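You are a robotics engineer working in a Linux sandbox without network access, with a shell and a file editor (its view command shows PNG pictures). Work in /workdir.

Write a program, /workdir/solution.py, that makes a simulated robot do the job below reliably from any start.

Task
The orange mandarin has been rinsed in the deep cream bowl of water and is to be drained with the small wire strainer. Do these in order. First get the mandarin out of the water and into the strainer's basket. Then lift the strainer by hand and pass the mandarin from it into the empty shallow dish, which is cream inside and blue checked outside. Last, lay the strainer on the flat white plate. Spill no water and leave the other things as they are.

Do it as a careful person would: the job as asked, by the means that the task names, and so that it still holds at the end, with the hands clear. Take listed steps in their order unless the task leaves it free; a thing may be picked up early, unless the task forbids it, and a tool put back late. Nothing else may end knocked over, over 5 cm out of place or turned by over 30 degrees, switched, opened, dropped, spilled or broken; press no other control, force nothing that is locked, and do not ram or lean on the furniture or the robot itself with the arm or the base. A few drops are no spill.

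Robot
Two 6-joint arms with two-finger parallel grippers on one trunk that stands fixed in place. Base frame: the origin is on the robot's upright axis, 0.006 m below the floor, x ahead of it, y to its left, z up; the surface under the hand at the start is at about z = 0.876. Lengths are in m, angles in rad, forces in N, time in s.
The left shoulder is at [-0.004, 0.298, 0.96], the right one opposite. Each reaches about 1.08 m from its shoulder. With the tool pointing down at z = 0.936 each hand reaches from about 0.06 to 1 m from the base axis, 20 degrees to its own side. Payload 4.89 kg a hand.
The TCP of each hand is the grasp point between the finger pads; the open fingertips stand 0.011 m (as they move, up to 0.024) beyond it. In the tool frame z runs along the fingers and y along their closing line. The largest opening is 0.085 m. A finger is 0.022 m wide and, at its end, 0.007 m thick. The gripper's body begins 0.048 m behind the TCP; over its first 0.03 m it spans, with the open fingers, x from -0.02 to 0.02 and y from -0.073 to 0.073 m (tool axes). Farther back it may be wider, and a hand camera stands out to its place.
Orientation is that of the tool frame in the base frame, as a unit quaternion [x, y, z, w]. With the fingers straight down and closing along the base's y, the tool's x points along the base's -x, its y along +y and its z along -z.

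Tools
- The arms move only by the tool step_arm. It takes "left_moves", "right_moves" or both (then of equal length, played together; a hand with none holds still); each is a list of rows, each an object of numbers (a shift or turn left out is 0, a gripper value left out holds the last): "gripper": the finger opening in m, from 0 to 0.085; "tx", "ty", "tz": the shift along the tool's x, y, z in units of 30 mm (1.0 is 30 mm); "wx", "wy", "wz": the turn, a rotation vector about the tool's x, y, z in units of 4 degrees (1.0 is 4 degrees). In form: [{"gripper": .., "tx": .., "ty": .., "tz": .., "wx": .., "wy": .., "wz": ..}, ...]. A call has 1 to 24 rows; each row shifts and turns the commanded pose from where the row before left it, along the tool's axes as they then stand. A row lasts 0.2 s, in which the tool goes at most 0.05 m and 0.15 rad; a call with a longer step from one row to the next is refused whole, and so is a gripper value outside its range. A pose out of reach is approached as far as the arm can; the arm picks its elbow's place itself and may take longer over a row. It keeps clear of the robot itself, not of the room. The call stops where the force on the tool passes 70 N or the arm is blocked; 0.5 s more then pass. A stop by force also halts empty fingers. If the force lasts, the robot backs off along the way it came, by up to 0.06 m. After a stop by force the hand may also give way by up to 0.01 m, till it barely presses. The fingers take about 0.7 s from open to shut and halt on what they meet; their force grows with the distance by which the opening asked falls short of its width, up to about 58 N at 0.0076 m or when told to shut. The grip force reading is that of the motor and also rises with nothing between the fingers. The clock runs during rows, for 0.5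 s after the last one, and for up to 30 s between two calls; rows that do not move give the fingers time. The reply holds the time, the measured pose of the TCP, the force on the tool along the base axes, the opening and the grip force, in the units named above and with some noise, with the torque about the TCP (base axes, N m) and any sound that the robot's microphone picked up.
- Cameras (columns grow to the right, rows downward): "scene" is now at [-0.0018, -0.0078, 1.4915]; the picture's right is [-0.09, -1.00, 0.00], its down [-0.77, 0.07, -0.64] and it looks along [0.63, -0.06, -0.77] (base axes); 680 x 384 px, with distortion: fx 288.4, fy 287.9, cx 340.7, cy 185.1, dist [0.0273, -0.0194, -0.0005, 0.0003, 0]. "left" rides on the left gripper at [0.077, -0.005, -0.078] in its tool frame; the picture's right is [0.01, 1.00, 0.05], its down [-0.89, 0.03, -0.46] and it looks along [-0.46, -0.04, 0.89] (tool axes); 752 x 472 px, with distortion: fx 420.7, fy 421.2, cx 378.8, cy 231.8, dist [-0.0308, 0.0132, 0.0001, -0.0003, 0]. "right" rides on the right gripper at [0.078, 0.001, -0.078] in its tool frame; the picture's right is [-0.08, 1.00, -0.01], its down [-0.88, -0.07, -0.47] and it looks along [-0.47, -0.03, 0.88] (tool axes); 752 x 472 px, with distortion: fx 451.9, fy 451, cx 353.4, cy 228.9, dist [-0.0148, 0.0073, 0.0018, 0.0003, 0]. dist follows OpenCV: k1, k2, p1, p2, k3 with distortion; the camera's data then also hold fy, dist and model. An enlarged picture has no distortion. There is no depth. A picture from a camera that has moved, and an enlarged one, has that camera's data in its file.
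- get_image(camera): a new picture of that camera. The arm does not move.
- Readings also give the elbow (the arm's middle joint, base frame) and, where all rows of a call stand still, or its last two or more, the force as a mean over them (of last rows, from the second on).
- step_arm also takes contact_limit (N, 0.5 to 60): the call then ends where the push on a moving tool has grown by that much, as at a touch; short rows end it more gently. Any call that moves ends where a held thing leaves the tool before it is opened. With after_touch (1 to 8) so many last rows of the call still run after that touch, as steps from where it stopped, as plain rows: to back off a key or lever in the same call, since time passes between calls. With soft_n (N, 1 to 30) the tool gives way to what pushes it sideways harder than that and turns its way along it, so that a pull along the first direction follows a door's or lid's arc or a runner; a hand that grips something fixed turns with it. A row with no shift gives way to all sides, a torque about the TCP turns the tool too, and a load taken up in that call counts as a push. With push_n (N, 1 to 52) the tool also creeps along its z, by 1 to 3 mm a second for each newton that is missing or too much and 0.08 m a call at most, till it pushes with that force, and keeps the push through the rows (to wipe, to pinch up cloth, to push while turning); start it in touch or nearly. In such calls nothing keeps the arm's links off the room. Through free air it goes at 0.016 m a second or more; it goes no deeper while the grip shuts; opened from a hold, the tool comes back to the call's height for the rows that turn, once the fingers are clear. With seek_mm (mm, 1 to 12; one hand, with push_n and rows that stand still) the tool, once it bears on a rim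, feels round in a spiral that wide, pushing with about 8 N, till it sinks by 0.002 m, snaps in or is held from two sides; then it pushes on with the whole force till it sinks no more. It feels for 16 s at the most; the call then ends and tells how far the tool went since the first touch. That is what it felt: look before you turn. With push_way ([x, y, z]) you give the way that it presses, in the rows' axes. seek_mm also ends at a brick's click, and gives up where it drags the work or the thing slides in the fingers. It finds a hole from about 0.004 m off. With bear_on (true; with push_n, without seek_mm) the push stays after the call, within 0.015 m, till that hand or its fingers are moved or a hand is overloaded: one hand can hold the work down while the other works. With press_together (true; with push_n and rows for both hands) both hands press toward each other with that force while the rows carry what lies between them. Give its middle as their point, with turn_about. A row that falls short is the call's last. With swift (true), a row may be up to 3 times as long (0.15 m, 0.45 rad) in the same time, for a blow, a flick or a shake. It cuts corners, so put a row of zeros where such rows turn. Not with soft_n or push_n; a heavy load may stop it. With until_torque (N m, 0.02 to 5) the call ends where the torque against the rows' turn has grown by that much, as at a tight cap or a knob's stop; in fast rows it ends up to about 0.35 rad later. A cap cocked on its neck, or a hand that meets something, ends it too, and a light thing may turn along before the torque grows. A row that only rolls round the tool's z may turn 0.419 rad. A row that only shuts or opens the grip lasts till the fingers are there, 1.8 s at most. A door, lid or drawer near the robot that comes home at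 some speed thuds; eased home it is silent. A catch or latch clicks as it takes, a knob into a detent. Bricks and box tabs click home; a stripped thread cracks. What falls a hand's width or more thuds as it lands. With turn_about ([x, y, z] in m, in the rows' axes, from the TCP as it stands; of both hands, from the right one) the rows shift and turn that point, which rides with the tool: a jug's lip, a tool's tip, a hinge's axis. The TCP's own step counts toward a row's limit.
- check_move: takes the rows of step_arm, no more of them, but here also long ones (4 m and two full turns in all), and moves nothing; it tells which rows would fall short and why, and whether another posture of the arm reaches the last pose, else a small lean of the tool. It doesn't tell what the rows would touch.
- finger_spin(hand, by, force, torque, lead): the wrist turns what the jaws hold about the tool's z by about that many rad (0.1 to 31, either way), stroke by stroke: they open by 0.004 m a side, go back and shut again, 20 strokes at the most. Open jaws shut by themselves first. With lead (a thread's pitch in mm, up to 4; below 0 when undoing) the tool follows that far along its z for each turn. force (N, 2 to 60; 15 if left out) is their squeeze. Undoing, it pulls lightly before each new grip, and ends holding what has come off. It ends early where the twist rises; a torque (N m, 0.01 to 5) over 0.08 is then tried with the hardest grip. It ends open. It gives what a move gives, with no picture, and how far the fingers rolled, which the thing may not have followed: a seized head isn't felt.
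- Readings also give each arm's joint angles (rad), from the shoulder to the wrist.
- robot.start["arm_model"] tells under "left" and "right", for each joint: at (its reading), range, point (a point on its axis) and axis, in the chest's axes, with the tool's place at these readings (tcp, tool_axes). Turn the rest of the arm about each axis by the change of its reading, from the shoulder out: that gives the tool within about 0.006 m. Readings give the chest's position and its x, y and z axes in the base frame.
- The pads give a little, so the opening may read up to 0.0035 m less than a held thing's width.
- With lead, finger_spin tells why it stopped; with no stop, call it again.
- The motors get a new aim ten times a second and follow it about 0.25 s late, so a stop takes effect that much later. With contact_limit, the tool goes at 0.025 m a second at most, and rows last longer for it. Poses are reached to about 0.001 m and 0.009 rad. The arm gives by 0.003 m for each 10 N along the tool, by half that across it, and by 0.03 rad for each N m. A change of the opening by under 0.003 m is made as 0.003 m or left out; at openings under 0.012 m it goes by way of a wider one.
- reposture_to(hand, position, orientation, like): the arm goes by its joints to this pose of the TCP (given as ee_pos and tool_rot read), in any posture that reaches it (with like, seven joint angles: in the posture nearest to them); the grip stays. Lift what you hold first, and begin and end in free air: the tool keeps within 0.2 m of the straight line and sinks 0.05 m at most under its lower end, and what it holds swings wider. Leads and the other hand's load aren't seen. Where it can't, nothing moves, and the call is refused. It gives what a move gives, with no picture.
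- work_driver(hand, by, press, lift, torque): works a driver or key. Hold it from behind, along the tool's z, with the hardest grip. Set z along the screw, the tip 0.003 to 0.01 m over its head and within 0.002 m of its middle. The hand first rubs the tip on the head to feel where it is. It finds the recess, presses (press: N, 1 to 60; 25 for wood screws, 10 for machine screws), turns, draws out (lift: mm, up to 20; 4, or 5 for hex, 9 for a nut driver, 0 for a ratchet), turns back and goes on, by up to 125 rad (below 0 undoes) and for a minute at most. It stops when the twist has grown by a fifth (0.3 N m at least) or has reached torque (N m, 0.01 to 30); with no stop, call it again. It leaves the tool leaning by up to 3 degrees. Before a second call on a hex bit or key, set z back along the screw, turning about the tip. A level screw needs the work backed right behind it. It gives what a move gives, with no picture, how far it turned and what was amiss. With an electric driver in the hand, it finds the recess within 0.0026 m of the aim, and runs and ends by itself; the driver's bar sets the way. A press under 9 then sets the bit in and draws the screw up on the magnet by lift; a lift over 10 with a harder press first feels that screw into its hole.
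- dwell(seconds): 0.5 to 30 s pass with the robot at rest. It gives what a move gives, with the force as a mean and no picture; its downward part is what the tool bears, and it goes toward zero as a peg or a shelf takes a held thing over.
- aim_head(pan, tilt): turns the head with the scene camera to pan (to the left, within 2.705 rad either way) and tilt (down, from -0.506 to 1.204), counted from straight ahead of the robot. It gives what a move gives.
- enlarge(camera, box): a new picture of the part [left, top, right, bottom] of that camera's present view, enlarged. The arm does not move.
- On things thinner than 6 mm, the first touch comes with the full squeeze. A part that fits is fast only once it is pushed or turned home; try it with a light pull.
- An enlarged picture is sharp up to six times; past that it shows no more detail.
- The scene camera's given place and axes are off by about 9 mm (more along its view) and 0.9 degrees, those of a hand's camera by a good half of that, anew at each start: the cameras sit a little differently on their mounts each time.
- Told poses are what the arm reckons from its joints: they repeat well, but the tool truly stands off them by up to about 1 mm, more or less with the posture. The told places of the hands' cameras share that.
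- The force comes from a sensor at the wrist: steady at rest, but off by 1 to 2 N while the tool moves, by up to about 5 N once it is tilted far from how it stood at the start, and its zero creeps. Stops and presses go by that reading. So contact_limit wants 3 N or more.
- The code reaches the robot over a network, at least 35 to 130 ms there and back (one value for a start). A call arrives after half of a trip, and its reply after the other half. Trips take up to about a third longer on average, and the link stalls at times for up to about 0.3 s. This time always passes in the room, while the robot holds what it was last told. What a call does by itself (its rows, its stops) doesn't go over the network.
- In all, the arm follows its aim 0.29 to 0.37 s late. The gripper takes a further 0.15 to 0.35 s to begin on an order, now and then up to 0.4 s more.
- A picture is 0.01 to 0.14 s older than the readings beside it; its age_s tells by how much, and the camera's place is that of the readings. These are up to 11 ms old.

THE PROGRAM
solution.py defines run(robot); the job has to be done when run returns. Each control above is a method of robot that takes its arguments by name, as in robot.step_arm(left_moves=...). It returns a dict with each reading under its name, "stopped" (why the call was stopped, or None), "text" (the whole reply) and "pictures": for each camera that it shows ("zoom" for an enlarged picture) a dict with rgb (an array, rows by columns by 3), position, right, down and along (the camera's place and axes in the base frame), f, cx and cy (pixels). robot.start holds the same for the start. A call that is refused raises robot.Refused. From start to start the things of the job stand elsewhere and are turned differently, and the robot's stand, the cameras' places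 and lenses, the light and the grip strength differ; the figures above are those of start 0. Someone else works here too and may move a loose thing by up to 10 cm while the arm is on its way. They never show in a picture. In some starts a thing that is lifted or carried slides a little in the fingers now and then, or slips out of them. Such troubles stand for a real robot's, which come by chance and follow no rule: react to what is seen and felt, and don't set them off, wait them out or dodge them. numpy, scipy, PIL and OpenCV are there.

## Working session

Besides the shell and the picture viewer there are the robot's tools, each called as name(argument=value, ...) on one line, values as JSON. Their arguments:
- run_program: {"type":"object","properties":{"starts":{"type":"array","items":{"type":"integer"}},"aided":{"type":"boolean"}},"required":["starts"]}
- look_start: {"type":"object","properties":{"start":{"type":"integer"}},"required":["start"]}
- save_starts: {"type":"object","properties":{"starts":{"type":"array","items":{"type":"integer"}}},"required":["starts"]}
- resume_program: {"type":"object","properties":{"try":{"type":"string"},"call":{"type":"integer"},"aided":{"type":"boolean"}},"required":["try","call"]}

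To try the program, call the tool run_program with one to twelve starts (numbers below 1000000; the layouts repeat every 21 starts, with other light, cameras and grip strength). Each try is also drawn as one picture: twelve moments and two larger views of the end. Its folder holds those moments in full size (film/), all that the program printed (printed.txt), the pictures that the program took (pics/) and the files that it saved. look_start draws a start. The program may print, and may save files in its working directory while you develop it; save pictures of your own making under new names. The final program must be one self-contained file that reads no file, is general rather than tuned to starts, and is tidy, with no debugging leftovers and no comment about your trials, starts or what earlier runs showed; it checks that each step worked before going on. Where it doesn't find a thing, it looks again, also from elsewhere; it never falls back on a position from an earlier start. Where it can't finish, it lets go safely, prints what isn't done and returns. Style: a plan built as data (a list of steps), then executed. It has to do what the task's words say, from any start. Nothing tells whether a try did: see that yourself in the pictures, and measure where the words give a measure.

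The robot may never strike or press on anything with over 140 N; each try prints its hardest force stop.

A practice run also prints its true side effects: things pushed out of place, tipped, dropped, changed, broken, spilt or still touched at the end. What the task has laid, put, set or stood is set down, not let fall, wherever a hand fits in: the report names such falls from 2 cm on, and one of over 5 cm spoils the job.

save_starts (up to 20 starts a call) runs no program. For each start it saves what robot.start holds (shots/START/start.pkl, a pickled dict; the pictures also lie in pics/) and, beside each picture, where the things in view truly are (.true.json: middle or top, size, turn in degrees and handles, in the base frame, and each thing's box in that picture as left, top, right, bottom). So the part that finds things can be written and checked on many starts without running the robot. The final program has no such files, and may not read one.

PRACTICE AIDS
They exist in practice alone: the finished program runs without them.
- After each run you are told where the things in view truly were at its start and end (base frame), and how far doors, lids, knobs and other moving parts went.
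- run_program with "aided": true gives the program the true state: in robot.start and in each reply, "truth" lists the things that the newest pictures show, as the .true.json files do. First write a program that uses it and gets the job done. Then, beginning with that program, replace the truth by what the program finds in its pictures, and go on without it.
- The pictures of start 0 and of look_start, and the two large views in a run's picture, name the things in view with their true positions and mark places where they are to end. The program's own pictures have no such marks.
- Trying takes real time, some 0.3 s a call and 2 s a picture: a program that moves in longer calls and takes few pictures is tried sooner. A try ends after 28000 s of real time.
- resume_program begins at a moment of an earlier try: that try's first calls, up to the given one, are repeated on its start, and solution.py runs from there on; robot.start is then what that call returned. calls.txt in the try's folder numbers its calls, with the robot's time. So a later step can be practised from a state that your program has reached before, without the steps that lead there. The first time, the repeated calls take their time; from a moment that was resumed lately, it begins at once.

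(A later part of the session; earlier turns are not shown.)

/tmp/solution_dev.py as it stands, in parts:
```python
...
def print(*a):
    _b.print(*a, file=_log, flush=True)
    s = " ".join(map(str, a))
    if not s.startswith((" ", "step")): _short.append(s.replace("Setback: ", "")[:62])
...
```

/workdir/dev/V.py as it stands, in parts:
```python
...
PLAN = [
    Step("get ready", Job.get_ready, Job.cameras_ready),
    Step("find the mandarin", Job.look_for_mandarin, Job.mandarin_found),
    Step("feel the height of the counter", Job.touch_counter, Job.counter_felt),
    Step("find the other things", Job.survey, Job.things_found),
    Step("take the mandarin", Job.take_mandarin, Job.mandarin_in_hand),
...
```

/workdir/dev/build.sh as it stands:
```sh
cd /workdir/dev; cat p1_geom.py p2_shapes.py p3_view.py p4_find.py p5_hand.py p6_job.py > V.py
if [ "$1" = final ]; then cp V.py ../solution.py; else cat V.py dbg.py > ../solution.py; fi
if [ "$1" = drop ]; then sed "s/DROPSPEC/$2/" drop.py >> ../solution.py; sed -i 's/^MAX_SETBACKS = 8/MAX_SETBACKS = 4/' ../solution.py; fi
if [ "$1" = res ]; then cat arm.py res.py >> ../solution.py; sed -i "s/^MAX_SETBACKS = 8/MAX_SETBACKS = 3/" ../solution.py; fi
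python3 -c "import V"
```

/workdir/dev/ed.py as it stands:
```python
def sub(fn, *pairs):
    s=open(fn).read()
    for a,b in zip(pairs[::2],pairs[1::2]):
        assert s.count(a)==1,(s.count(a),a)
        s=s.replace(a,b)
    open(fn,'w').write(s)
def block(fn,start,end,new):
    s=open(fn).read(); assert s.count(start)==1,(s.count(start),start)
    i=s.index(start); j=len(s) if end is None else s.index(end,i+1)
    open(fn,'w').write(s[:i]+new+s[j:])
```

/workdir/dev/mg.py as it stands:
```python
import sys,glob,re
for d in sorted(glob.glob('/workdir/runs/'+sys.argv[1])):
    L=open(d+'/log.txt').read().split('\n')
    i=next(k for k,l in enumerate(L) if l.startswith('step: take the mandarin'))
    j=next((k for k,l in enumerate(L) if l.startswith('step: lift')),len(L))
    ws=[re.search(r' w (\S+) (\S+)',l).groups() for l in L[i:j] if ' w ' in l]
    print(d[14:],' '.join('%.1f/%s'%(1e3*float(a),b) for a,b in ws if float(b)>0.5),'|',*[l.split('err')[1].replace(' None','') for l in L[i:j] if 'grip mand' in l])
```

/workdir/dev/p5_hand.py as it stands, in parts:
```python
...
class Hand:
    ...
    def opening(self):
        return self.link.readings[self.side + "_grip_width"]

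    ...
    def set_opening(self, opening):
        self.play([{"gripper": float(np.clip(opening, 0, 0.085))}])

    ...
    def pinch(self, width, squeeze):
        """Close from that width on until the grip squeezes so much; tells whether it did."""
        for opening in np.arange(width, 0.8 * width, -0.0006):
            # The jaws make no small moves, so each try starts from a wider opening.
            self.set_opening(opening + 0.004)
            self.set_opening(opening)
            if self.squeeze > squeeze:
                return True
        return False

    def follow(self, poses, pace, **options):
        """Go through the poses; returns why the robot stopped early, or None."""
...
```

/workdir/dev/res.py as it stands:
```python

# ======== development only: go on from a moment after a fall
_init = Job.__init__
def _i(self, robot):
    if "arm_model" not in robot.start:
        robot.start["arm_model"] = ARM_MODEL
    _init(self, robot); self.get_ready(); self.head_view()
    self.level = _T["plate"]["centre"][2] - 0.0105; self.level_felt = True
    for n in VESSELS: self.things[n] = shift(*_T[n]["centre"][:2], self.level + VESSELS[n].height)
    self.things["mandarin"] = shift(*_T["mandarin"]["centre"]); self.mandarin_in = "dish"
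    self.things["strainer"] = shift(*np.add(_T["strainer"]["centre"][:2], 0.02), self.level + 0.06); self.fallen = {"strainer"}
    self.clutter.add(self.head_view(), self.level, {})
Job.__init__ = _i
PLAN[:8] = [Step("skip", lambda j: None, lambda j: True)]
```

```bash
cd /workdir/dev && python3 mg.py '054*'
```

```text
054_start1003 61.5/0.9 61.2/1.1 61.2/1.9 60.7/1.4 60.5/3.0 60.5/4.1 60.5/4.4 60.5/4.2 60.5/4.0 60.5/4.3 60.0/5.7 60.0/5.9 59.5/5.8 59.5/5.9 59.5/5.5 59.5/5.4 |  [0.1 0.8 0.3]  [0.8 0.4 1.1]  [0.1 -0.5 0.3]
054_start1032 60.5/1.4 60.8/1.0 60.0/3.4 60.0/4.3 59.5/6.6 59.5/5.6 59.5/6.0 59.5/5.5 59.5/5.8 59.5/6.1 |  [1.0 0.1 0.1]  [0.7 -0.7 -0.3]  [1.1 -0.0 -0.8]
054_start1053 60.8/2.2 60.5/4.1 60.2/4.7 60.2/4.3 60.2/2.6 60.2/3.3 60.2/2.9 60.2/2.9 |  [0.1 1.4 0.8]  [1.4 0.7 2.2]  [0.8 1.2 2.5]
054_start1055 60.9/2.2 60.5/4.6 60.5/3.2 60.5/3.5 60.5/3.6 60.5/3.5 60.5/4.4 |  [1.2 0.4 1.1]  [1.2 -1.1 -0.3]  [0.6 -0.6 0.2]
054_start1057 60.8/1.6 60.4/2.5 60.0/3.6 56.6/0.9 56.2/2.1 55.9/3.4 55.5/4.5 55.1/8.1 55.1/6.5 55.1/7.7 55.1/6.6 55.1/7.2 |  [0.6 1.2 1.6]  [0.9 -0.5 1.2]  [0.6 -0.0 0.8]
054_start14 61.6/1.1 61.2/2.5 61.2/2.9 61.2/4.1 60.8/6.5 60.8/5.8 60.1/4.0 60.1/4.1 60.1/4.4 60.5/4.7 |  [1.3 0.0 0.0]  [2.7 -0.3 2.3]  [2.3 -0.5 2.3]
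```

```bash
cd /workdir && for s in 1057 1003; do grep -v "^ *pic" runs/054_start$s/log.txt | cut -c1-120 | awk '/choose the mandarin/{f=1} /step: set the/{f=0} f' | grep rows; done
```

```text
    #36 t49 right rows 7 [0.4349, 0.2854, 1.0016] w 0.0771 0.0 F [-0.2, -0.8, -0.5] q6 0.351 
    #38 t54 right rows 18 [0.4349, 0.2845, 0.9173] w 0.0771 0.1 F [0.2, -0.3, -0.4] q6 0.353 
    #39 t55 right rows 1 [0.4347, 0.2845, 0.9174] w 0.0665 0.0 F [0.2, -0.5, 0.2] q6 0.354 
    #40 t56 right rows 1 [0.4348, 0.2845, 0.9174] w 0.0623 0.1 F [0.3, -0.8, 0.2] q6 0.354 
    #41 t58 right rows 1 [0.4348, 0.2845, 0.9174] w 0.0654 0.1 F [0.4, -0.5, 0.2] q6 0.354 
    #42 t59 right rows 1 [0.4347, 0.2845, 0.9174] w 0.0612 0.5 F [0.2, -0.8, 0.5] q6 0.354 
    #43 t61 right rows 1 [0.4347, 0.2845, 0.9175] w 0.0654 0.1 F [0.1, -0.7, 0.0] q6 0.354 
    #44 t62 right rows 1 [0.4347, 0.2845, 0.9175] w 0.0612 0.1 F [0.2, -0.4, 0.0] q6 0.354 
    #45 t64 right rows 1 [0.4348, 0.2845, 0.9175] w 0.0642 0.0 F [0.3, -0.3, -0.3] q6 0.353 
    #46 t65 right rows 1 [0.4348, 0.2845, 0.9176] w 0.0608 1.6 F [0.2, -0.3, 0.2] q6 0.353 
    #47 t66 right rows 1 [0.4348, 0.2845, 0.9177] w 0.0635 0.0 F [0.1, -0.7, -0.4] q6 0.353 
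    #48 t68 right rows 1 [0.4349, 0.2846, 0.9178] w 0.0604 2.5 F [0.1, -0.6, 0.6] q6 0.353 
    #49 t70 right rows 1 [0.4349, 0.2846, 0.9167] w 0.0627 0.1 F [0.1, -0.2, -0.5] q6 0.353 
    #50 t71 right rows 1 [0.4349, 0.2847, 0.9171] w 0.06 3.6 F [0.1, -0.2, 0.3] q6 0.353 
    #51 t72 right rows 1 [0.4349, 0.2847, 0.9171] w 0.0623 0.0 F [0.1, -0.2, -0.5] q6 0.353 
    #52 t74 right rows 1 [0.4349, 0.2845, 0.9167] w 0.0589 0.1 F [-0.3, -0.3, -0.6] q6 0.354 stopped in row 1 (right han
    #53 t76 right rows 1 [0.4349, 0.2845, 0.9168] w 0.0616 0.0 F [-0.1, -0.4, -0.7] q6 0.354 
    #54 t77 right rows 1 [0.4349, 0.2845, 0.9168] w 0.0578 0.1 F [-0.1, -0.5, -0.5] q6 0.354 
    #55 t79 right rows 1 [0.4349, 0.2845, 0.9168] w 0.0616 0.1 F [-0.1, -0.4, -0.5] q6 0.354 
    #56 t80 right rows 1 [0.4349, 0.2845, 0.9168] w 0.0578 0.1 F [-0.1, -0.2, -0.8] q6 0.354 
    #57 t82 right rows 1 [0.4349, 0.2845, 0.9168] w 0.0608 0.0 F [-0.2, -0.3, -0.8] q6 0.354 
    #58 t83 right rows 1 [0.4349, 0.2845, 0.9169] w 0.0566 0.9 F [-0.2, -0.2, -0.4] q6 0.354 
    #59 t84 right rows 1 [0.4349, 0.2845, 0.9168] w 0.06 0.0 F [0.1, -0.1, -0.7] q6 0.354 
    #60 t86 right rows 1 [0.4349, 0.2845, 0.917] w 0.0562 2.1 F [0.0, -0.2, -0.4] q6 0.354 
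    #61 t88 right rows 1 [0.4349, 0.2845, 0.9171] w 0.0593 0.1 F [0.1, -0.2, -0.4] q6 0.354 
    #62 t89 right rows 1 [0.4349, 0.2844, 0.9174] w 0.0559 3.4 F [-0.1, 0.0, 0.3] q6 0.354 
    #63 t90 right rows 1 [0.435, 0.2843, 0.9164] w 0.0589 0.2 F [0.0, -0.2, 0.2] q6 0.354 
    #64 t92 right rows 1 [0.435, 0.2843, 0.9168] w 0.0555 4.5 F [0.2, -0.3, 0.2] q6 0.354 
    #65 t94 right rows 1 [0.435, 0.2844, 0.9168] w 0.0585 0.0 F [-0.1, -0.2, -0.2] q6 0.354 
    #66 t95 right rows 1 [0.4349, 0.2846, 0.9173] w 0.0551 8.1 F [0.2, -0.4, 0.8] q6 0.354 
    #67 t98 right rows 13 [0.4347, 0.285, 0.9766] w 0.0551 6.5 F [0.1, -0.4, -1.7] q6 0.356 
    #37 t55 right rows 7 [0.494, 0.2682, 0.9905] w 0.0772 0.0 F [-0.4, -0.3, 0.2] q6 0.36 
    #39 t59 right rows 18 [0.4952, 0.2668, 0.9058] w 0.0772 0.1 F [-0.1, 0.0, 0.4] q6 0.351 
    #40 t61 right rows 1 [0.4952, 0.2668, 0.9058] w 0.0665 0.0 F [-0.2, -0.1, 0.2] q6 0.351 
    #41 t62 right rows 1 [0.4952, 0.2668, 0.9058] w 0.0625 0.1 F [-0.1, 0.1, 0.4] q6 0.351 
    #42 t63 right rows 1 [0.4952, 0.2668, 0.9058] w 0.0653 0.1 F [-0.2, 0.1, 0.4] q6 0.351 
    #43 t65 right rows 1 [0.4953, 0.2668, 0.9059] w 0.0615 0.9 F [-0.3, 0.0, 0.5] q6 0.351 
    #44 t67 right rows 1 [0.4953, 0.2668, 0.9059] w 0.0655 0.1 F [-0.1, -0.1, 0.2] q6 0.351 
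    #45 t68 right rows 1 [0.4953, 0.2668, 0.906] w 0.0612 1.1 F [-0.3, 0.2, 0.7] q6 0.351 
    #46 t70 right rows 1 [0.4953, 0.2668, 0.9061] w 0.064 0.0 F [0.1, 0.1, 0.4] q6 0.351 
    #47 t72 right rows 1 [0.4953, 0.2668, 0.9062] w 0.0612 1.9 F [0.0, 0.0, 0.8] q6 0.351 
    #48 t73 right rows 1 [0.4953, 0.2668, 0.9063] w 0.064 0.0 F [-0.3, 0.0, 0.5] q6 0.351 
    #49 t75 right rows 1 [0.4952, 0.2668, 0.9063] w 0.0607 1.4 F [0.0, 0.2, 0.8] q6 0.351 
    #50 t76 right rows 1 [0.4952, 0.2671, 0.9053] w 0.0635 0.0 F [0.2, -0.1, 0.4] q6 0.351 
    #51 t78 right rows 1 [0.4952, 0.2671, 0.9056] w 0.0605 3.0 F [0.1, -0.1, 1.2] q6 0.351 
    #52 t79 right rows 1 [0.4953, 0.2671, 0.9056] w 0.0633 0.1 F [0.0, 0.0, 0.3] q6 0.351 
    #53 t81 right rows 1 [0.4955, 0.2667, 0.9062] w 0.0605 4.1 F [0.1, 0.1, 1.4] q6 0.351 
    #54 t82 right rows 1 [0.4955, 0.2667, 0.9062] w 0.0628 0.0 F [0.0, -0.3, 0.5] q6 0.351 
    #55 t84 right rows 1 [0.4955, 0.2667, 0.9066] w 0.0605 4.4 F [0.3, -0.2, 1.3] q6 0.351 
    #56 t85 right rows 1 [0.4955, 0.2667, 0.9066] w 0.0605 4.2 F [0.3, 0.0, 1.7] q6 0.351 
    #57 t86 right rows 1 [0.4955, 0.2667, 0.9066] w 0.0605 4.0 F [0.3, -0.2, 1.6] q6 0.351 
    #58 t87 right rows 1 [0.4955, 0.2667, 0.9066] w 0.0605 4.3 F [0.3, -0.1, 1.6] q6 0.351 
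    #59 t88 right rows 1 [0.4955, 0.2667, 0.9067] w 0.06 5.7 F [-0.1, -0.6, 3.1] q6 0.351 
    #60 t92 right rows 12 [0.495, 0.2664, 0.9658] w 0.06 5.9 F [-0.2, 0.3, -1.3] q6 0.351 
```

```bash
cd /workdir && cat > solution.py <<'EOF'
import numpy as np, cv2
def run(robot):
    s=min(("left","right"),key=lambda s:robot.start[s+"_ee_pos"][2])
    f=open("log.txt","w")
    def mv(rows): return robot.step_arm(**{s+"_moves":rows})
    def rd(r): return "%.2f:%.1f/%.1f"%(r["t"],r[s+"_grip_width"]*1000,r[s+"_grasp_force"])
    def px(r):
        p=r["pictures"][s]["rgb"][::2]
        m=(p[...,0]//2>p[...,2])&(p[...,0]>60)
        return int(m.sum(1).max())
    for a in [0.059,0.058,0.057,0.056,0.055,0.054]:
        mv([{"gripper":0.082}])
        print("free",px(robot.get_image(camera=s)),file=f)
        r=mv([{"gripper":a,"tx":0.002}])
        print(a,rd(r),r["stopped"],file=f)
        for k in range(10):
            r=robot.get_image(camera=s); print("    ",rd(r),px(r),r[s+"_force"],file=f)
    f.close()
EOF
```

```text
(no output)
```

resume_program(try="046_start1057", call=39)

```text
start 1057: the program crashed; ended at 61 s after 4 calls; force stops 0; side effects: mandarin is still touched; picture: runs/055_start1057/film.png
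truly, at the start (base frame, m): mandarin middle [0.434, 0.284, 0.905], turned -96.0 degrees; tea strainer middle [0.547, -0.17, 0.898], turned 116.0 degrees; checked dish middle [0.386, 0.007, 0.89], turned -87.0 degrees; side plate middle [0.69, 0.476, 0.884], turned 162.0 degrees; cereal bowl middle [0.434, 0.284, 0.908], turned -96.0 degrees; enamel mug middle [0.61, 0.164, 0.914], turned 155.0 degrees; sponge middle [0.67, -0.387, 0.892]; tea bag middle [0.62, 0.254, 0.878]; milk pan middle [0.736, -0.287, 0.923], turned 116.0 degrees; tea bag middle [0.619, 0.319, 0.878]; enamel mug middle [0.729, 0.018, 0.914], turned -178.0 degrees; linen drawer middle [0.509, -0.191, 0.745], slid to 0.0 (shut 0.0, open 0.36)
truly, at the end (base frame, m): mandarin middle [0.434, 0.284, 0.905], turned -96.0 degrees; tea strainer middle [0.547, -0.17, 0.898], turned 116.0 degrees; checked dish middle [0.386, 0.007, 0.89], turned -87.0 degrees; side plate middle [0.69, 0.476, 0.884], turned 162.0 degrees; cereal bowl middle [0.434, 0.284, 0.908], turned -96.0 degrees; tea bag middle [0.619, 0.319, 0.878]; tea bag middle [0.62, 0.254, 0.878]; enamel mug middle [0.61, 0.164, 0.914], turned 155.0 degrees; utensil drawer middle [0.47, 0.483, 0.745], slid to 0.0 (shut 0.0, open 0.36); draining board middle [0.611, -0.623, 0.88], turned -86.0 degrees; enamel mug middle [0.729, 0.018, 0.914], turned -178.0 degrees; sugar bowl middle [0.858, 0.175, 0.907], turned -83.0 degrees; sugar bowl lid middle [0.858, 0.175, 0.95], turned -83.0 degrees; left igniter button middle [0.501, -0.886, 0.871], slid to -0.0 (shut 0.0, open 0.003)
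truly, parts that move: linen drawer slides from 0 (shut) to 360 (open) mm: 0 at the start, 0 to 0 on the way, 0 at the end; utensil drawer slides from 0 (shut) to 360 (open) mm: 0 at the start, 0 to 0 on the way, 0 at the end; left igniter button slides from 0 (shut) to 3 (open) mm: -0 at the start, -0 to -0 on the way, -0 at the end
Traceback (most recent call last):
  File "solution.py", line 17, in run
    r=robot.get_image(camera=s); print("    ",rd(r),px(r),r[s+"_force"],file=f)
                                              ~~^^^
  File "solution.py", line 6, in rd
    def rd(r): return "%.2f:%.1f/%.1f"%(r["t"],r[s+"_grip_width"]*1000,r[s+"_grasp_force"])
                                        ~^^^^^
KeyError: 't'
```

```bash
cd /workdir && cat $(ls -d runs/* | tail -1)/log.txt
```

```text
free 272
0.059 60.70:59.7/1.9 None
```

```bash
cd /workdir && cat > solution.py <<'EOF'
import numpy as np, cv2
def run(robot):
    s=min(("left","right"),key=lambda s:robot.start[s+"_ee_pos"][2])
    f=open("log.txt","w")
    def mv(rows): return robot.step_arm(**{s+"_moves":rows})
    def rd(r): return "%.2f:%.1f/%.1f"%(r["t"],r[s+"_grip_width"]*1000,r[s+"_grasp_force"])
    def px(r):
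        p=r["pictures"][s]["rgb"][::2]
        m=(p[...,0]//2>p[...,2])&(p[...,0]>60)
        return int(m.sum(1).max())
    for a in [0.059,0.058,0.058,0.057,0.057,0.056,0.056,0.055,0.054,0.053,0.052]:
        mv([{"gripper":0.078}])
        print("free",px(robot.get_image(camera=s)),file=f)
        r=mv([{"gripper":a,"tx":0.002}])
        print(a,rd(r),r["stopped"],*[rd(robot.dwell(seconds=0.5)) for k in range(5)],file=f)
    f.close()
EOF
```

```text
(no output)
```

resume_program(try="046_start1057", call=39)

```text
start 1057: the program ran to its end; ended at 152 s after 88 calls; force stops 0; side effects: mandarin broken; mandarin is still touched; picture: runs/056_start1057/film.png
truly, at the start (base frame, m): mandarin middle [0.434, 0.284, 0.905], turned -96.0 degrees; tea strainer middle [0.547, -0.17, 0.898], turned 116.0 degrees; checked dish middle [0.386, 0.007, 0.89], turned -87.0 degrees; side plate middle [0.69, 0.476, 0.884], turned 162.0 degrees; cereal bowl middle [0.434, 0.284, 0.908], turned -96.0 degrees; enamel mug middle [0.61, 0.164, 0.914], turned 155.0 degrees; sponge middle [0.67, -0.387, 0.892]; tea bag middle [0.62, 0.254, 0.878]; milk pan middle [0.736, -0.287, 0.923], turned 116.0 degrees; tea bag middle [0.619, 0.319, 0.878]; enamel mug middle [0.729, 0.018, 0.914], turned -178.0 degrees; linen drawer middle [0.509, -0.191, 0.745], slid to 0.0 (shut 0.0, open 0.36)
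truly, at the end (base frame, m): mandarin middle [0.434, 0.283, 0.905], turned -95.0 degrees; tea strainer middle [0.547, -0.17, 0.898], turned 116.0 degrees; checked dish middle [0.386, 0.007, 0.89], turned -87.0 degrees; side plate middle [0.69, 0.476, 0.884], turned 162.0 degrees; cereal bowl middle [0.434, 0.284, 0.908], turned -96.0 degrees; tea bag middle [0.62, 0.254, 0.878]; tea bag middle [0.619, 0.319, 0.878]; enamel mug middle [0.61, 0.164, 0.914], turned 155.0 degrees; utensil drawer middle [0.47, 0.483, 0.745], slid to 0.0 (shut 0.0, open 0.36); draining board middle [0.611, -0.623, 0.88], turned -86.0 degrees; enamel mug middle [0.729, 0.018, 0.914], turned -178.0 degrees; sugar bowl middle [0.858, 0.175, 0.907], turned -83.0 degrees; sugar bowl lid middle [0.858, 0.175, 0.95], turned -83.0 degrees; left igniter button middle [0.501, -0.886, 0.871], slid to -0.0 (shut 0.0, open 0.003)
truly, parts that move: linen drawer slides from 0 (shut) to 360 (open) mm: 0 at the start, 0 to 0 on the way, 0 at the end; utensil drawer slides from 0 (shut) to 360 (open) mm: 0 at the start, 0 to 0 on the way, 0 at the end; left igniter button slides from 0 (shut) to 3 (open) mm: -0 at the start, -0 to -0 on the way, -0 at the end
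```

```bash
cd /workdir && cat $(ls -d runs/* | tail -1)/log.txt
```

```text
free 270
0.059 60.50:59.7/1.7 None 61.70:59.7/1.9 62.80:59.7/2.5 63.90:59.7/1.9 65.00:59.7/1.7 66.10:59.7/2.1
free 271
0.058 69.60:58.1/0.1 stopped in row 1 (left hand): the held thing left the tool; the commanded pose is now the measured one 70.70:58.1/0.0 71.80:58.1/0.0 72.90:58.1/0.1 74.00:58.1/0.0 75.20:58.1/0.1
free 253
0.058 78.10:58.1/0.0 None 79.20:58.1/0.0 80.30:58.1/0.0 81.40:58.1/0.0 82.60:58.1/0.1 83.70:58.1/0.0
free 253
0.057 86.40:56.6/0.1 None 87.50:56.6/0.1 88.60:56.6/0.0 89.70:56.6/0.0 90.80:56.6/0.1 92.00:56.6/0.0
free 252
0.057 94.70:57.4/0.2 None 95.80:57.4/0.0 96.90:57.4/0.0 98.00:57.4/0.0 99.10:57.4/0.0 100.20:57.4/0.0
free 250
0.056 103.20:55.9/0.2 None 104.30:55.9/0.6 105.40:55.9/0.8 106.50:55.9/0.5 107.60:55.9/0.6 108.70:55.9/0.9
free 254
0.056 111.40:56.2/0.2 None 112.50:56.2/0.9 113.60:56.2/0.6 114.70:56.2/0.9 115.80:56.2/0.0 116.90:56.2/0.5
free 254
0.055 119.90:55.5/1.7 None 121.00:55.5/2.1 122.10:55.5/1.7 123.20:55.5/2.0 124.30:55.5/1.9 125.40:55.5/2.3
free 253
0.054 129.10:57.4/1.2 stopped in row 1 (left hand): the held thing left the tool; the commanded pose is now the measured one 130.20:54.3/0.1 131.30:54.3/0.1 132.40:54.3/0.1 133.50:54.3/0.1 134.60:54.3/0.0
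free 239
0.053 137.80:53.2/0.0 None 138.90:53.2/0.1 140.00:53.2/0.0 141.10:53.2/0.0 142.20:53.2/0.1 143.30:53.2/0.2
free 238
0.052 146.10:52.4/1.4 None 147.20:52.4/2.0 148.30:52.4/1.8 149.40:52.4/1.8 150.50:52.4/1.8 151.60:52.4/1.9
```

```bash
cd /workdir/dev && bash build.sh && cat >> ../solution.py <<'EOF'
LIGHT_HOLD = 1.2
PLAN[6:] = []
MAX_SETBACKS = 2
EOF
```

```text
(no output)
```

run_program(starts=[1063,1064,1065,1066,1067,1068], aided=true)

```text
start 1063: the program ran to its end; ended at 97 s after 62 calls; force stops 0; side effects: none; picture: runs/057_start1063/film.png
truly, at the start (base frame, m): mandarin middle [0.469, 0.233, 0.898], turned -95.0 degrees; tea strainer middle [0.511, -0.107, 0.89], turned 35.0 degrees; checked dish middle [0.406, 0.056, 0.882], turned -28.0 degrees; side plate middle [0.725, 0.412, 0.876], turned -74.0 degrees; cereal bowl middle [0.469, 0.233, 0.9], turned -95.0 degrees; tea bag middle [0.652, 0.216, 0.87]; tea bag middle [0.656, 0.281, 0.87]; enamel mug middle [0.684, 0.128, 0.906], turned 109.0 degrees; enamel mug middle [0.763, -0.006, 0.906], turned 171.0 degrees; milk pan middle [0.745, -0.374, 0.915], turned 65.0 degrees; sponge middle [0.658, -0.449, 0.883]; kettle lid middle [0.901, -0.155, 0.979], turned 78.0 degrees; linen drawer middle [0.512, -0.22, 0.737], slid to 0.0 (shut 0.0, open 0.36); sugar bowl lid middle [0.855, 0.119, 0.943], turned -120.0 degrees; stove kettle middle [0.898, -0.168, 0.958], turned 78.0 degrees
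truly, at the end (base frame, m): mandarin middle [0.548, -0.084, 0.915], turned -113.0 degrees; tea strainer middle [0.513, -0.107, 0.891], turned 35.0 degrees; checked dish middle [0.406, 0.056, 0.882], turned -28.0 degrees; side plate middle [0.725, 0.412, 0.876], turned -74.0 degrees; enamel mug middle [0.763, -0.006, 0.906], turned 171.0 degrees; enamel mug middle [0.684, 0.128, 0.906], turned 109.0 degrees; linen drawer middle [0.512, -0.22, 0.737], slid to 0.0 (shut 0.0, open 0.36); draining board middle [0.585, -0.658, 0.872], turned -90.0 degrees; cereal bowl middle [0.469, 0.233, 0.9], turned -95.0 degrees; kettle lid middle [0.901, -0.155, 0.979], turned 78.0 degrees; milk pan middle [0.745, -0.374, 0.915], turned 65.0 degrees; sponge middle [0.658, -0.449, 0.883]; tea bag middle [0.652, 0.216, 0.87]; stove kettle middle [0.898, -0.168, 0.958], turned 78.0 degrees
truly, parts that move: linen drawer slides from 0 (shut) to 360 (open) mm: 0 at the start, 0 to 0 on the way, 0 at the end; utensil drawer slides from 0 (shut) to 360 (open) mm: 0 at the start, 0 to 0 on the way, 0 at the end; dial turns from 0 (shut) to 355 (open) degrees: 0 at the start, 0 to 0 on the way, 0 at the end
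Done. | cpu 8 pics 25

start 1064: the program ran to its end; ended at 94 s after 61 calls; force stops 0; side effects: none; picture: runs/057_start1064/film.png
truly, at the start (base frame, m): mandarin middle [0.517, 0.094, 0.894], turned -85.0 degrees; tea strainer middle [0.448, -0.359, 0.887], turned 36.0 degrees; checked dish middle [0.484, -0.102, 0.878], turned -58.0 degrees; side plate middle [0.858, 0.235, 0.873], turned 83.0 degrees; cereal bowl middle [0.517, 0.094, 0.897], turned -85.0 degrees; tea bag middle [0.671, 0.072, 0.866]; tea bag middle [0.68, 0.136, 0.866]; enamel mug middle [0.74, -0.045, 0.903], turned -169.0 degrees; enamel mug middle [0.682, -0.217, 0.903], turned 173.0 degrees; milk pan middle [0.73, -0.453, 0.909], turned 98.0 degrees; sponge middle [0.628, -0.592, 0.879]
truly, at the end (base frame, m): mandarin middle [0.483, -0.336, 0.912], turned -113.0 degrees; tea strainer middle [0.449, -0.361, 0.887], turned 37.0 degrees; checked dish middle [0.484, -0.102, 0.878], turned -58.0 degrees; side plate middle [0.858, 0.235, 0.873], turned 83.0 degrees; enamel mug middle [0.682, -0.217, 0.903], turned 173.0 degrees; sponge middle [0.628, -0.592, 0.879]; milk pan middle [0.73, -0.453, 0.909], turned 98.0 degrees; linen drawer middle [0.499, -0.353, 0.734], slid to 0.0 (shut 0.0, open 0.36)
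truly, parts that move: utensil drawer slides from 0 (shut) to 360 (open) mm: 0 at the start, 0 to 0 on the way, 0 at the end; dial turns from 0 (shut) to 355 (open) degrees: 0 at the start, 0 to 0 on the way, 0 at the end; linen drawer slides from 0 (shut) to 360 (open) mm: 0 at the start, 0 to 0 on the way, 0 at the end
Done. | cpu 8 pics 25

start 1065: the program ran to its end; ended at 98 s after 59 calls; force stops 0; side effects: none; picture: runs/057_start1065/film.png
truly, at the start (base frame, m): mandarin middle [0.423, 0.235, 0.906], turned -96.0 degrees; tea strainer middle [0.448, -0.123, 0.899], turned -93.0 degrees; checked dish middle [0.406, 0.08, 0.89], turned 94.0 degrees; side plate middle [0.669, 0.467, 0.885], turned 7.0 degrees; tea bag middle [0.601, 0.311, 0.878]; tea bag middle [0.604, 0.246, 0.878]; cereal bowl middle [0.423, 0.235, 0.909], turned -96.0 degrees; enamel mug middle [0.669, 0.166, 0.915], turned 113.0 degrees; sponge middle [0.677, -0.415, 0.891]; lid middle [0.937, 0.364, 1.085], turned -54.0 degrees; sugar bowl lid middle [0.807, 0.122, 0.957], turned -56.0 degrees; enamel mug middle [0.612, -0.023, 0.915], turned -112.0 degrees; sugar bowl middle [0.807, 0.122, 0.91], turned -56.0 degrees; still water bottle middle [0.937, 0.364, 0.981], turned -54.0 degrees; milk pan middle [0.824, -0.3, 0.924], turned 105.0 degrees; washing-up liquid pump middle [0.957, 0.501, 1.046], slid to -0.0 (shut 0.0, open 0.013)
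truly, at the end (base frame, m): mandarin middle [0.444, -0.162, 0.924], turned 137.0 degrees; tea strainer middle [0.447, -0.12, 0.899], turned -93.0 degrees; checked dish middle [0.406, 0.08, 0.89], turned 94.0 degrees; side plate middle [0.669, 0.467, 0.885], turned 7.0 degrees; enamel mug middle [0.612, -0.023, 0.915], turned -112.0 degrees; linen drawer middle [0.509, -0.202, 0.745], slid to 0.0 (shut 0.0, open 0.36); cereal bowl middle [0.423, 0.235, 0.909], turned -96.0 degrees; draining board middle [0.626, -0.63, 0.88], turned -84.0 degrees; enamel mug middle [0.669, 0.166, 0.915], turned 113.0 degrees
truly, parts that move: washing-up liquid pump slides from 0 (shut) to 13 (open) mm: -0 at the start, -0 to -0 on the way, -0 at the end; dial turns from 0 (shut) to 355 (open) degrees: 0 at the start, 0 to 0 on the way, 0 at the end; linen drawer slides from 0 (shut) to 360 (open) mm: 0 at the start, 0 to 0 on the way, 0 at the end; utensil drawer slides from 0 (shut) to 360 (open) mm: 0 at the start, 0 to 0 on the way, 0 at the end
Done. | cpu 8 pics 25

start 1066: the program ran to its end; ended at 97 s after 61 calls; force stops 0; side effects: none; picture: runs/057_start1066/film.png
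truly, at the start (base frame, m): mandarin middle [0.494, 0.267, 0.895], turned -77.0 degrees; tea strainer middle [0.566, -0.207, 0.887], turned 128.0 degrees; checked dish middle [0.565, 0.003, 0.879], turned 162.0 degrees; side plate middle [0.808, 0.325, 0.874], turned -88.0 degrees; cereal bowl middle [0.494, 0.267, 0.898], turned -77.0 degrees; tea bag middle [0.681, 0.24, 0.867]; tea bag middle [0.678, 0.305, 0.867]; enamel mug middle [0.738, 0.095, 0.904], turned -147.0 degrees; enamel mug middle [0.711, -0.04, 0.904], turned -85.0 degrees; sponge middle [0.748, -0.359, 0.88]; sugar bowl lid middle [0.874, 0.154, 0.939], turned -108.0 degrees; sugar bowl middle [0.874, 0.154, 0.896], turned -108.0 degrees; milk pan middle [0.854, -0.265, 0.91], turned 69.0 degrees; linen drawer middle [0.589, -0.209, 0.734], slid to 0.0 (shut 0.0, open 0.36)
truly, at the end (base frame, m): mandarin middle [0.537, -0.175, 0.912], turned -141.0 degrees; tea strainer middle [0.565, -0.207, 0.888], turned 128.0 degrees; checked dish middle [0.565, 0.003, 0.879], turned 162.0 degrees; side plate middle [0.808, 0.325, 0.874], turned -88.0 degrees; enamel mug middle [0.711, -0.04, 0.904], turned -85.0 degrees; sponge middle [0.748, -0.359, 0.88]; linen drawer middle [0.589, -0.209, 0.734], slid to 0.0 (shut 0.0, open 0.36); milk pan middle [0.854, -0.265, 0.91], turned 69.0 degrees; cereal bowl middle [0.494, 0.267, 0.898], turned -77.0 degrees; enamel mug middle [0.738, 0.095, 0.904], turned -147.0 degrees
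truly, parts that move: linen drawer slides from 0 (shut) to 360 (open) mm: 0 at the start, 0 to 0 on the way, 0 at the end; utensil drawer slides from 0 (shut) to 360 (open) mm: 0 at the start, 0 to 0 on the way, 0 at the end; dial turns from 0 (shut) to 355 (open) degrees: 0 at the start, 0 to 0 on the way, 0 at the end
Done. | cpu 8 pics 25

start 1067: the program ran to its end; ended at 129 s after 86 calls; force stops 0; side effects: none; picture: runs/057_start1067/film.png
truly, at the start (base frame, m): mandarin middle [0.458, 0.098, 0.892], turned -84.0 degrees; tea strainer middle [0.507, -0.33, 0.884], turned 169.0 degrees; checked dish middle [0.423, -0.081, 0.876], turned -21.0 degrees; side plate middle [0.8, 0.267, 0.871], turned -61.0 degrees; cereal bowl middle [0.458, 0.098, 0.895], turned -84.0 degrees; enamel mug middle [0.606, -0.064, 0.901], turned -154.0 degrees; enamel mug middle [0.603, -0.197, 0.901], turned 177.0 degrees; tea bag middle [0.648, 0.054, 0.864]; tea bag middle [0.658, 0.119, 0.864]; milk pan middle [0.738, -0.482, 0.908], turned 94.0 degrees; sponge middle [0.586, -0.609, 0.877]; main switch middle [0.86, -0.483, 0.93], turned to 48.0 degrees (shut 0.0, open 48.0); kettle lid middle [0.91, -0.348, 0.974], turned 55.0 degrees; water pump switch middle [0.855, -0.529, 0.93], turned to 48.0 degrees (shut 0.0, open 48.0); stove kettle middle [0.902, -0.359, 0.953], turned 55.0 degrees; fridge switch middle [0.85, -0.574, 0.93], turned to 48.0 degrees (shut 0.0, open 48.0)
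truly, at the end (base frame, m): mandarin middle [0.467, -0.319, 0.908], turned -155.0 degrees; tea strainer middle [0.508, -0.329, 0.885], turned 169.0 degrees; checked dish middle [0.422, -0.082, 0.876], turned -21.0 degrees; side plate middle [0.8, 0.267, 0.871], turned -61.0 degrees; enamel mug middle [0.603, -0.197, 0.901], turned 177.0 degrees; enamel mug middle [0.611, -0.063, 0.901], turned -153.0 degrees; linen drawer middle [0.464, -0.366, 0.731], slid to 0.0 (shut 0.0, open 0.36); sponge middle [0.586, -0.609, 0.877]; milk pan middle [0.738, -0.482, 0.908], turned 94.0 degrees; dial middle [0.712, 0.487, 0.909], turned to 0.0 degrees (shut 0.0, open 355.0); kettle lid middle [0.91, -0.348, 0.974], turned 55.0 degrees
truly, parts that move: main switch turns from 0 (shut) to 48 (open) degrees: 48 at the start, 48 to 48 on the way, 48 at the end; water pump switch turns from 0 (shut) to 48 (open) degrees: 48 at the start, 48 to 48 on the way, 48 at the end; fridge switch turns from 0 (shut) to 48 (open) degrees: 48 at the start, 48 to 48 on the way, 48 at the end; bench light switch turns from 0 (shut) to 48 (open) degrees: 48 at the start, 48 to 48 on the way, 48 at the end; dial turns from 0 (shut) to 355 (open) degrees: 0 at the start, 0 to 0 on the way, 0 at the end; linen drawer slides from 0 (shut) to 360 (open) mm: 0 at the start, 0 to 0 on the way, 0 at the end; utensil drawer slides from 0 (shut) to 360 (open) mm: 0 at the start, 0 to 0 on the way, 0 at the end
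the mandarin is no longer in the hand | MOVED enamel mug [4.0 1.0 0.0] | Done. | cpu 10 pics 32

start 1068: the program ran to its end; ended at 94 s after 63 calls; force stops 0; side effects: none; picture: runs/057_start1068/film.png
truly, at the start (base frame, m): mandarin middle [0.466, 0.254, 0.903], turned -93.0 degrees; tea strainer middle [0.501, -0.156, 0.895], turned 96.0 degrees; checked dish middle [0.521, 0.063, 0.887], turned -77.0 degrees; side plate middle [0.784, 0.353, 0.882], turned -100.0 degrees; tea bag middle [0.651, 0.236, 0.875]; enamel mug middle [0.665, 0.125, 0.912], turned -166.0 degrees; tea bag middle [0.647, 0.3, 0.875]; cereal bowl middle [0.466, 0.254, 0.906], turned -93.0 degrees; sugar bowl lid middle [0.886, 0.181, 0.952], turned -100.0 degrees; enamel mug middle [0.72, -0.024, 0.912], turned -124.0 degrees; sugar bowl middle [0.886, 0.181, 0.906], turned -100.0 degrees; still water bottle middle [0.972, 0.34, 0.978], turned -58.0 degrees; lid middle [0.994, 0.084, 1.031], turned -129.0 degrees; lid middle [1.012, 0.236, 0.976], turned -74.0 degrees
truly, at the end (base frame, m): mandarin middle [0.499, -0.115, 0.92], turned 164.0 degrees; tea strainer middle [0.502, -0.158, 0.896], turned 96.0 degrees; checked dish middle [0.521, 0.063, 0.887], turned -77.0 degrees; side plate middle [0.784, 0.353, 0.882], turned -100.0 degrees; enamel mug middle [0.72, -0.024, 0.912], turned -124.0 degrees; enamel mug middle [0.665, 0.125, 0.912], turned -166.0 degrees; linen drawer middle [0.56, -0.214, 0.742], slid to 0.0 (shut 0.0, open 0.36); sponge middle [0.73, -0.426, 0.888]; cereal bowl middle [0.466, 0.254, 0.906], turned -93.0 degrees
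truly, parts that move: dial turns from 0 (shut) to 355 (open) degrees: 0 at the start, 0 to 0 on the way, 0 at the end; utensil drawer slides from 0 (shut) to 360 (open) mm: 0 at the start, 0 to 0 on the way, 0 at the end; linen drawer slides from 0 (shut) to 360 (open) mm: 0 at the start, 0 to 0 on the way, 0 at the end
Done. | cpu 8 pics 25
```

```bash
cd /workdir/dev && python3 mg.py '057*'
```

```text
057_start1063 60.7/0.8 60.7/0.8 59.2/5.4 59.2/4.6 59.2/4.9 59.2/4.7 59.2/5.1 |  [-0.1 1.3 0.5]  [-0.1 1.5 -0.3]  [-0.1 1.2 -0.1]
057_start1064 60.8/1.7 60.8/1.1 60.8/1.1 60.8/1.0 60.8/1.0 61.1/1.8 |  [-1.1 1.7 -0.0]  [-0.0 0.9 1.0]  [-0.1 1.6 1.1]
057_start1065 61.3/1.9 61.3/1.6 61.3/1.6 61.3/1.1 61.3/1.7 61.3/1.4 |  [-0.7 1.8 0.4]  [0.5 -0.2 0.4]  [0.1 -0.3 0.7]
057_start1066 61.6/1.2 60.4/7.8 60.4/7.4 60.4/7.7 60.4/8.0 60.4/7.2 60.4/7.6 |  [1.5 0.7 -0.1]  [1.4 -1.0 -0.2]  [1.1 -1.0 -0.5]
057_start1067 60.8/2.4 60.8/1.9 60.8/2.4 60.8/1.8 60.8/2.4 60.8/2.0 60.8/2.4 |  [2.0 2.0 0.2]  [1.0 1.9 -0.7]  [1.3 0.5 -0.8]  [1.0 0.5 -1.4]
057_start1068 61.3/1.2 59.1/10.2 59.1/9.9 59.1/10.2 59.1/9.7 59.1/10.0 59.1/9.4 |  [-0.1 -0.2 0.3]  [0.3 0.1 0.5]  [0.5 0.3 0.0]
```

```bash
cd /workdir && grep -v "^ *pic" runs/057_start1067/log.txt | cut -c1-200 | awk '/choose the mandarin/{f=1} f' | grep -v "rows 1 " | head -90
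```

```text
  choose the mandarin right 0.05 of 44
    #37 t51 right rows 6 [0.461, 0.0988, 0.9865] w 0.0772 0.1 F [-0.6, -0.5, -0.3] q6 0.054 
    #38 pic 20 right
  spot bowl True [459.7 99.6 926.5] err [1.7 1.6 31.5] [(1.0, 1.02)]
  spot mandarin True [460.1 100.1 891.5] err [2.1 2.1 -0.5] in bowl [(1.0, 1.02)]
    #39 t55 right rows 18 [0.4607, 0.1, 0.9023] w 0.0772 0.1 F [0.3, -0.2, 1.0] q6 0.058 
      truth mandarin [0.458, 0.098, 0.951] yaw -84.0 tilt 0
    #48 t69 right rows 12 [0.4606, 0.0999, 0.9621] w 0.0608 1.9 F [-0.1, -0.5, -1.0] q6 0.058 
    #49 pic 21 right
  grip mandarin [0.5 0.4 10.9]  err [2.0 2.0 0.2] None
step: set the mandarin in the basket
  choose the strainer right 0.00 of 44
  carry mandarin low 9 9 12 11 12 12 12 12 11 7 7 [(18, 'cereal bowl'), (30, 'enamel mug'), (35, 'enamel mug')]
      truth mandarin [0.526, -0.047, 0.884] yaw -123.0 tilt 0
    #50 t75 right rows 24 [0.4962, -0.31, 0.9641] w 0.0605 0.0 F [-0.4, 1.0, -0.1] q6 0.075  heard: thud
    #51 t76 right rows 2 [0.4897, -0.3261, 0.9643] w 0.0605 0.1 F [0.1, -0.1, -0.6] q6 0.073 
    #52 pic 22 right
Setback: the mandarin is no longer in the hand
    #53 t78 right rows 6 [0.4894, -0.3269, 0.997] w 0.0605 0.2 F [0.6, -0.2, -1.0] q6 0.073 
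  choose the viewpoint right 0.06 of 46
    #54 t80 right rows 8 [0.4843, -0.3222, 1.1033] w 0.0605 0.0 F [0.0, 0.3, -0.3] q6 0.239 
    #55 pic 23 right
  spot strainer True [508.5 -329.5 882.5] err [1.5 0.5 -1.5] ypr [169.1 -14.0 -3.5] [(0.84, 0.99)]
  spot mandarin False  None
step: take the mandarin
  choose the viewpoint right 0.00 of 46
    #56 t82 right rows 4 [0.4842, -0.3222, 1.1019] w 0.0605 0.2 F [-0.1, 0.3, 0.1] q6 0.237 
    #57 pic 24 right
  spot strainer True [508.9 -330.1 882.5] err [1.9 -0.1 -1.5] ypr [168.6 -13.9 -3.4] [(0.85, 0.99)]
  choose the viewpoint right 0.03 of 22
    #59 t85 right rows 5 [0.4638, -0.3185, 1.137] w 0.0772 0.1 F [0.1, 0.4, -0.7] q6 0.223 
    #60 pic 25 right
  spot dish True [423.7 -80.7 890.5] err [1.7 1.3 14.5] [(1.0, 1.01)]
  spot mandarin True [527.4 -45.3 883.5] err [1.4 1.7 -0.5] in None [(1.0, 1.01)]
  choose the viewpoint right 0.31 of 33
    #61 t88 right rows 10 [0.5035, -0.0365, 1.0978] w 0.0772 0.1 F [-0.3, -0.1, 0.1] q6 0.845 
    #62 pic 26 right
  spot bowl True [459.9 99.9 926.5] err [1.9 1.9 31.5] [(1.0, 1.02)]
  spot dish True [423.9 -81.1 890.5] err [1.9 0.9 14.5] [(1.0, 1.0)]
  spot mandarin True [528.3 -47.0 883.5] err [2.3 0.0 -0.5] in None [(1.0, 1.0)]
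  choose the mandarin right 0.00 of 45
    #63 t90 right rows 9 [0.5294, -0.0474, 0.9791] w 0.0772 0.1 F [-0.3, 0.1, 0.4] q6 0.035 
    #64 pic 27 right
  spot dish True [423.1 -81.1 890.5] err [1.1 0.9 14.5] [(0.99, 1.0)]
  spot mandarin True [527.2 -46.0 883.5] err [1.2 1.0 -0.5] in None [(0.99, 1.0)]
MOVED enamel mug [4.0 1.0 0.0]
    #65 t95 right rows 18 [0.5271, -0.0463, 0.8933] w 0.0772 0.0 F [0.7, 0.0, 0.6] q6 0.042 
      truth mandarin [0.526, -0.048, 0.944] yaw -124.0 tilt 0
    #74 t109 right rows 13 [0.5269, -0.0465, 0.953] w 0.0608 1.8 F [0.1, -0.3, -1.0] q6 0.038 
    #75 pic 28 right
  grip mandarin [-0.2 0.3 9.7]  err [1.0 1.9 -0.7] None
step: set the mandarin in the basket
  choose the strainer right 0.00 of 44
  carry mandarin low 9 9 9 9 9 9 9 9 9 9 10 10 11 11 12 12 12 12 9 7 7 [(13, 'enamel mug'), (27, 'enamel mug'), (60, 'cereal bowl')]
      truth mandarin [0.485, -0.326, 0.956] yaw -158.0 tilt 14
    #76 t114 right rows 21 [0.4881, -0.3268, 0.9646] w 0.0608 2.4 F [0.7, 0.4, -1.9] q6 0.059 
    #77 pic 29 right
  grip mandarin [-0.2 0.3 9.7]  err [1.3 0.5 -0.8] None
  spot strainer True [504.2 -326.8 877.1] err [-2.8 3.2 -6.9] ypr [170.6 -24.3 2.2] [(0.9, 1.0)]
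      truth mandarin [0.467, -0.321, 0.928] yaw -154.0 tilt 24
    #78 t117 right rows 10 [0.4717, -0.3211, 0.9355] w 0.0608 2.0 F [0.0, 0.8, -1.4] q6 0.077 
    #79 pic 30 right
  grip mandarin [-0.2 0.3 9.7]  err [1.0 0.5 -1.4] None
  spot strainer True [509.9 -324.4 884.5] err [2.9 5.6 0.5] ypr [172.8 -11.9 3.4] [(0.79, 1.0)]
      truth mandarin [0.467, -0.32, 0.912] yaw -154.0 tilt 24
    #80 t121 right rows 14 [0.4719, -0.3202, 0.92] w 0.0608 2.4 F [0.8, 0.6, -1.1] q6 0.079 
      truth mandarin [0.467, -0.319, 0.908] yaw -155.0 tilt 25
      truth strainer [0.508, -0.329, 0.885] yaw 169.0 tilt 3
    #81 t122 right rows 3 [0.4719, -0.3202, 0.9201] w 0.0733 0.0 F [0.7, 0.8, -0.1] q6 0.079 
    #83 t126 right rows 7 [0.4852, -0.3205, 0.9475] w 0.0772 0.0 F [1.0, 1.2, -1.7] q6 0.08 
    #84 t127 right rows 5 [0.4847, -0.3214, 0.9973] w 0.0772 0.1 F [0.7, 1.1, -0.5] q6 0.079 
  choose the viewpoint right 0.10 of 48
    #85 t129 right rows 6 [0.4854, -0.3169, 1.1043] w 0.0772 0.1 F [-0.7, 0.2, -0.3] q6 0.234 
    #86 pic 31 right
  spot strainer True [508.5 -329.7 883.7] err [0.5 -0.7 -1.3] ypr [167.6 -12.1 12.3] [(np.float32(0.52), 0.99), (0.78, 0.99), (0.1, 1.0), (0.08, 1.0)]
  spot strainer True [507.8 -329.0 884.3] err [-0.2 -0.0 -0.7] ypr [167.9 -13.3 -10.4] [(0.89, 1.0)]
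  spot mandarin True [467.1 -318.1 909.1] err [0.1 0.9 1.1] in strainer [(0.89, 1.0)]
Done.
```

View /workdir/runs/057_start1067/film.png

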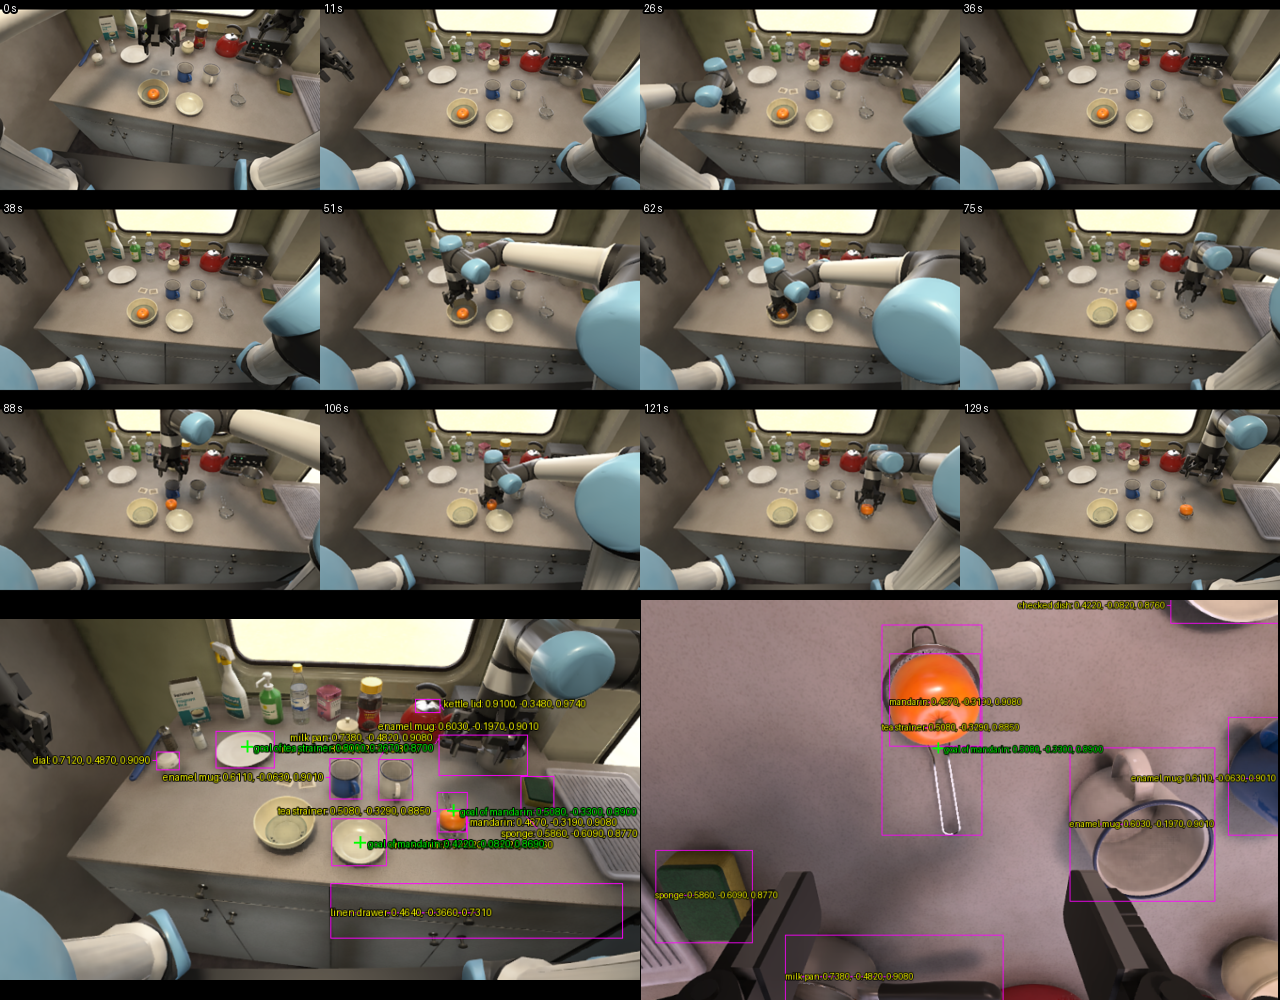

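```bash
cd /workdir/dev && sed -i 's/self.set_opening(opening + 0.004)/self.set_opening(self.opening + 0.005)/' p5_hand.py && sed -n '/def pinch/,/return False/p' p5_hand.py && cat > /tmp/e.py <<'EOF'
from ed import *
sub('p5_hand.py','''            # The jaws make no small moves, so each try starts from a wider opening.
            self.set_opening(self.opening + 0.005)
            self.set_opening(opening)
            if self.squeeze > squeeze:
                return True
''','''            self.set_opening(opening)
            if self.squeeze > squeeze:
                return True
            # The jaws make no small moves, so each try starts from a wider opening.
            self.set_opening(self.opening + 0.004)
''')
EOF
PYTHONPATH=. python3 /tmp/e.py; bash build.sh && cat >> ../solution.py <<'EOF'
LIGHT_HOLD = 8
PLAN[6:] = []
MAX_SETBACKS = 2
EOF
```

```text
    def pinch(self, width, squeeze):
        """Close from that width on until the grip squeezes so much; tells whether it did."""
        for opening in np.arange(width, 0.8 * width, -0.0006):
            # The jaws make no small moves, so each try starts from a wider opening.
            self.set_opening(self.opening + 0.005)
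            self.set_opening(opening)
            if self.squeeze > squeeze:
                return True
        return False
```

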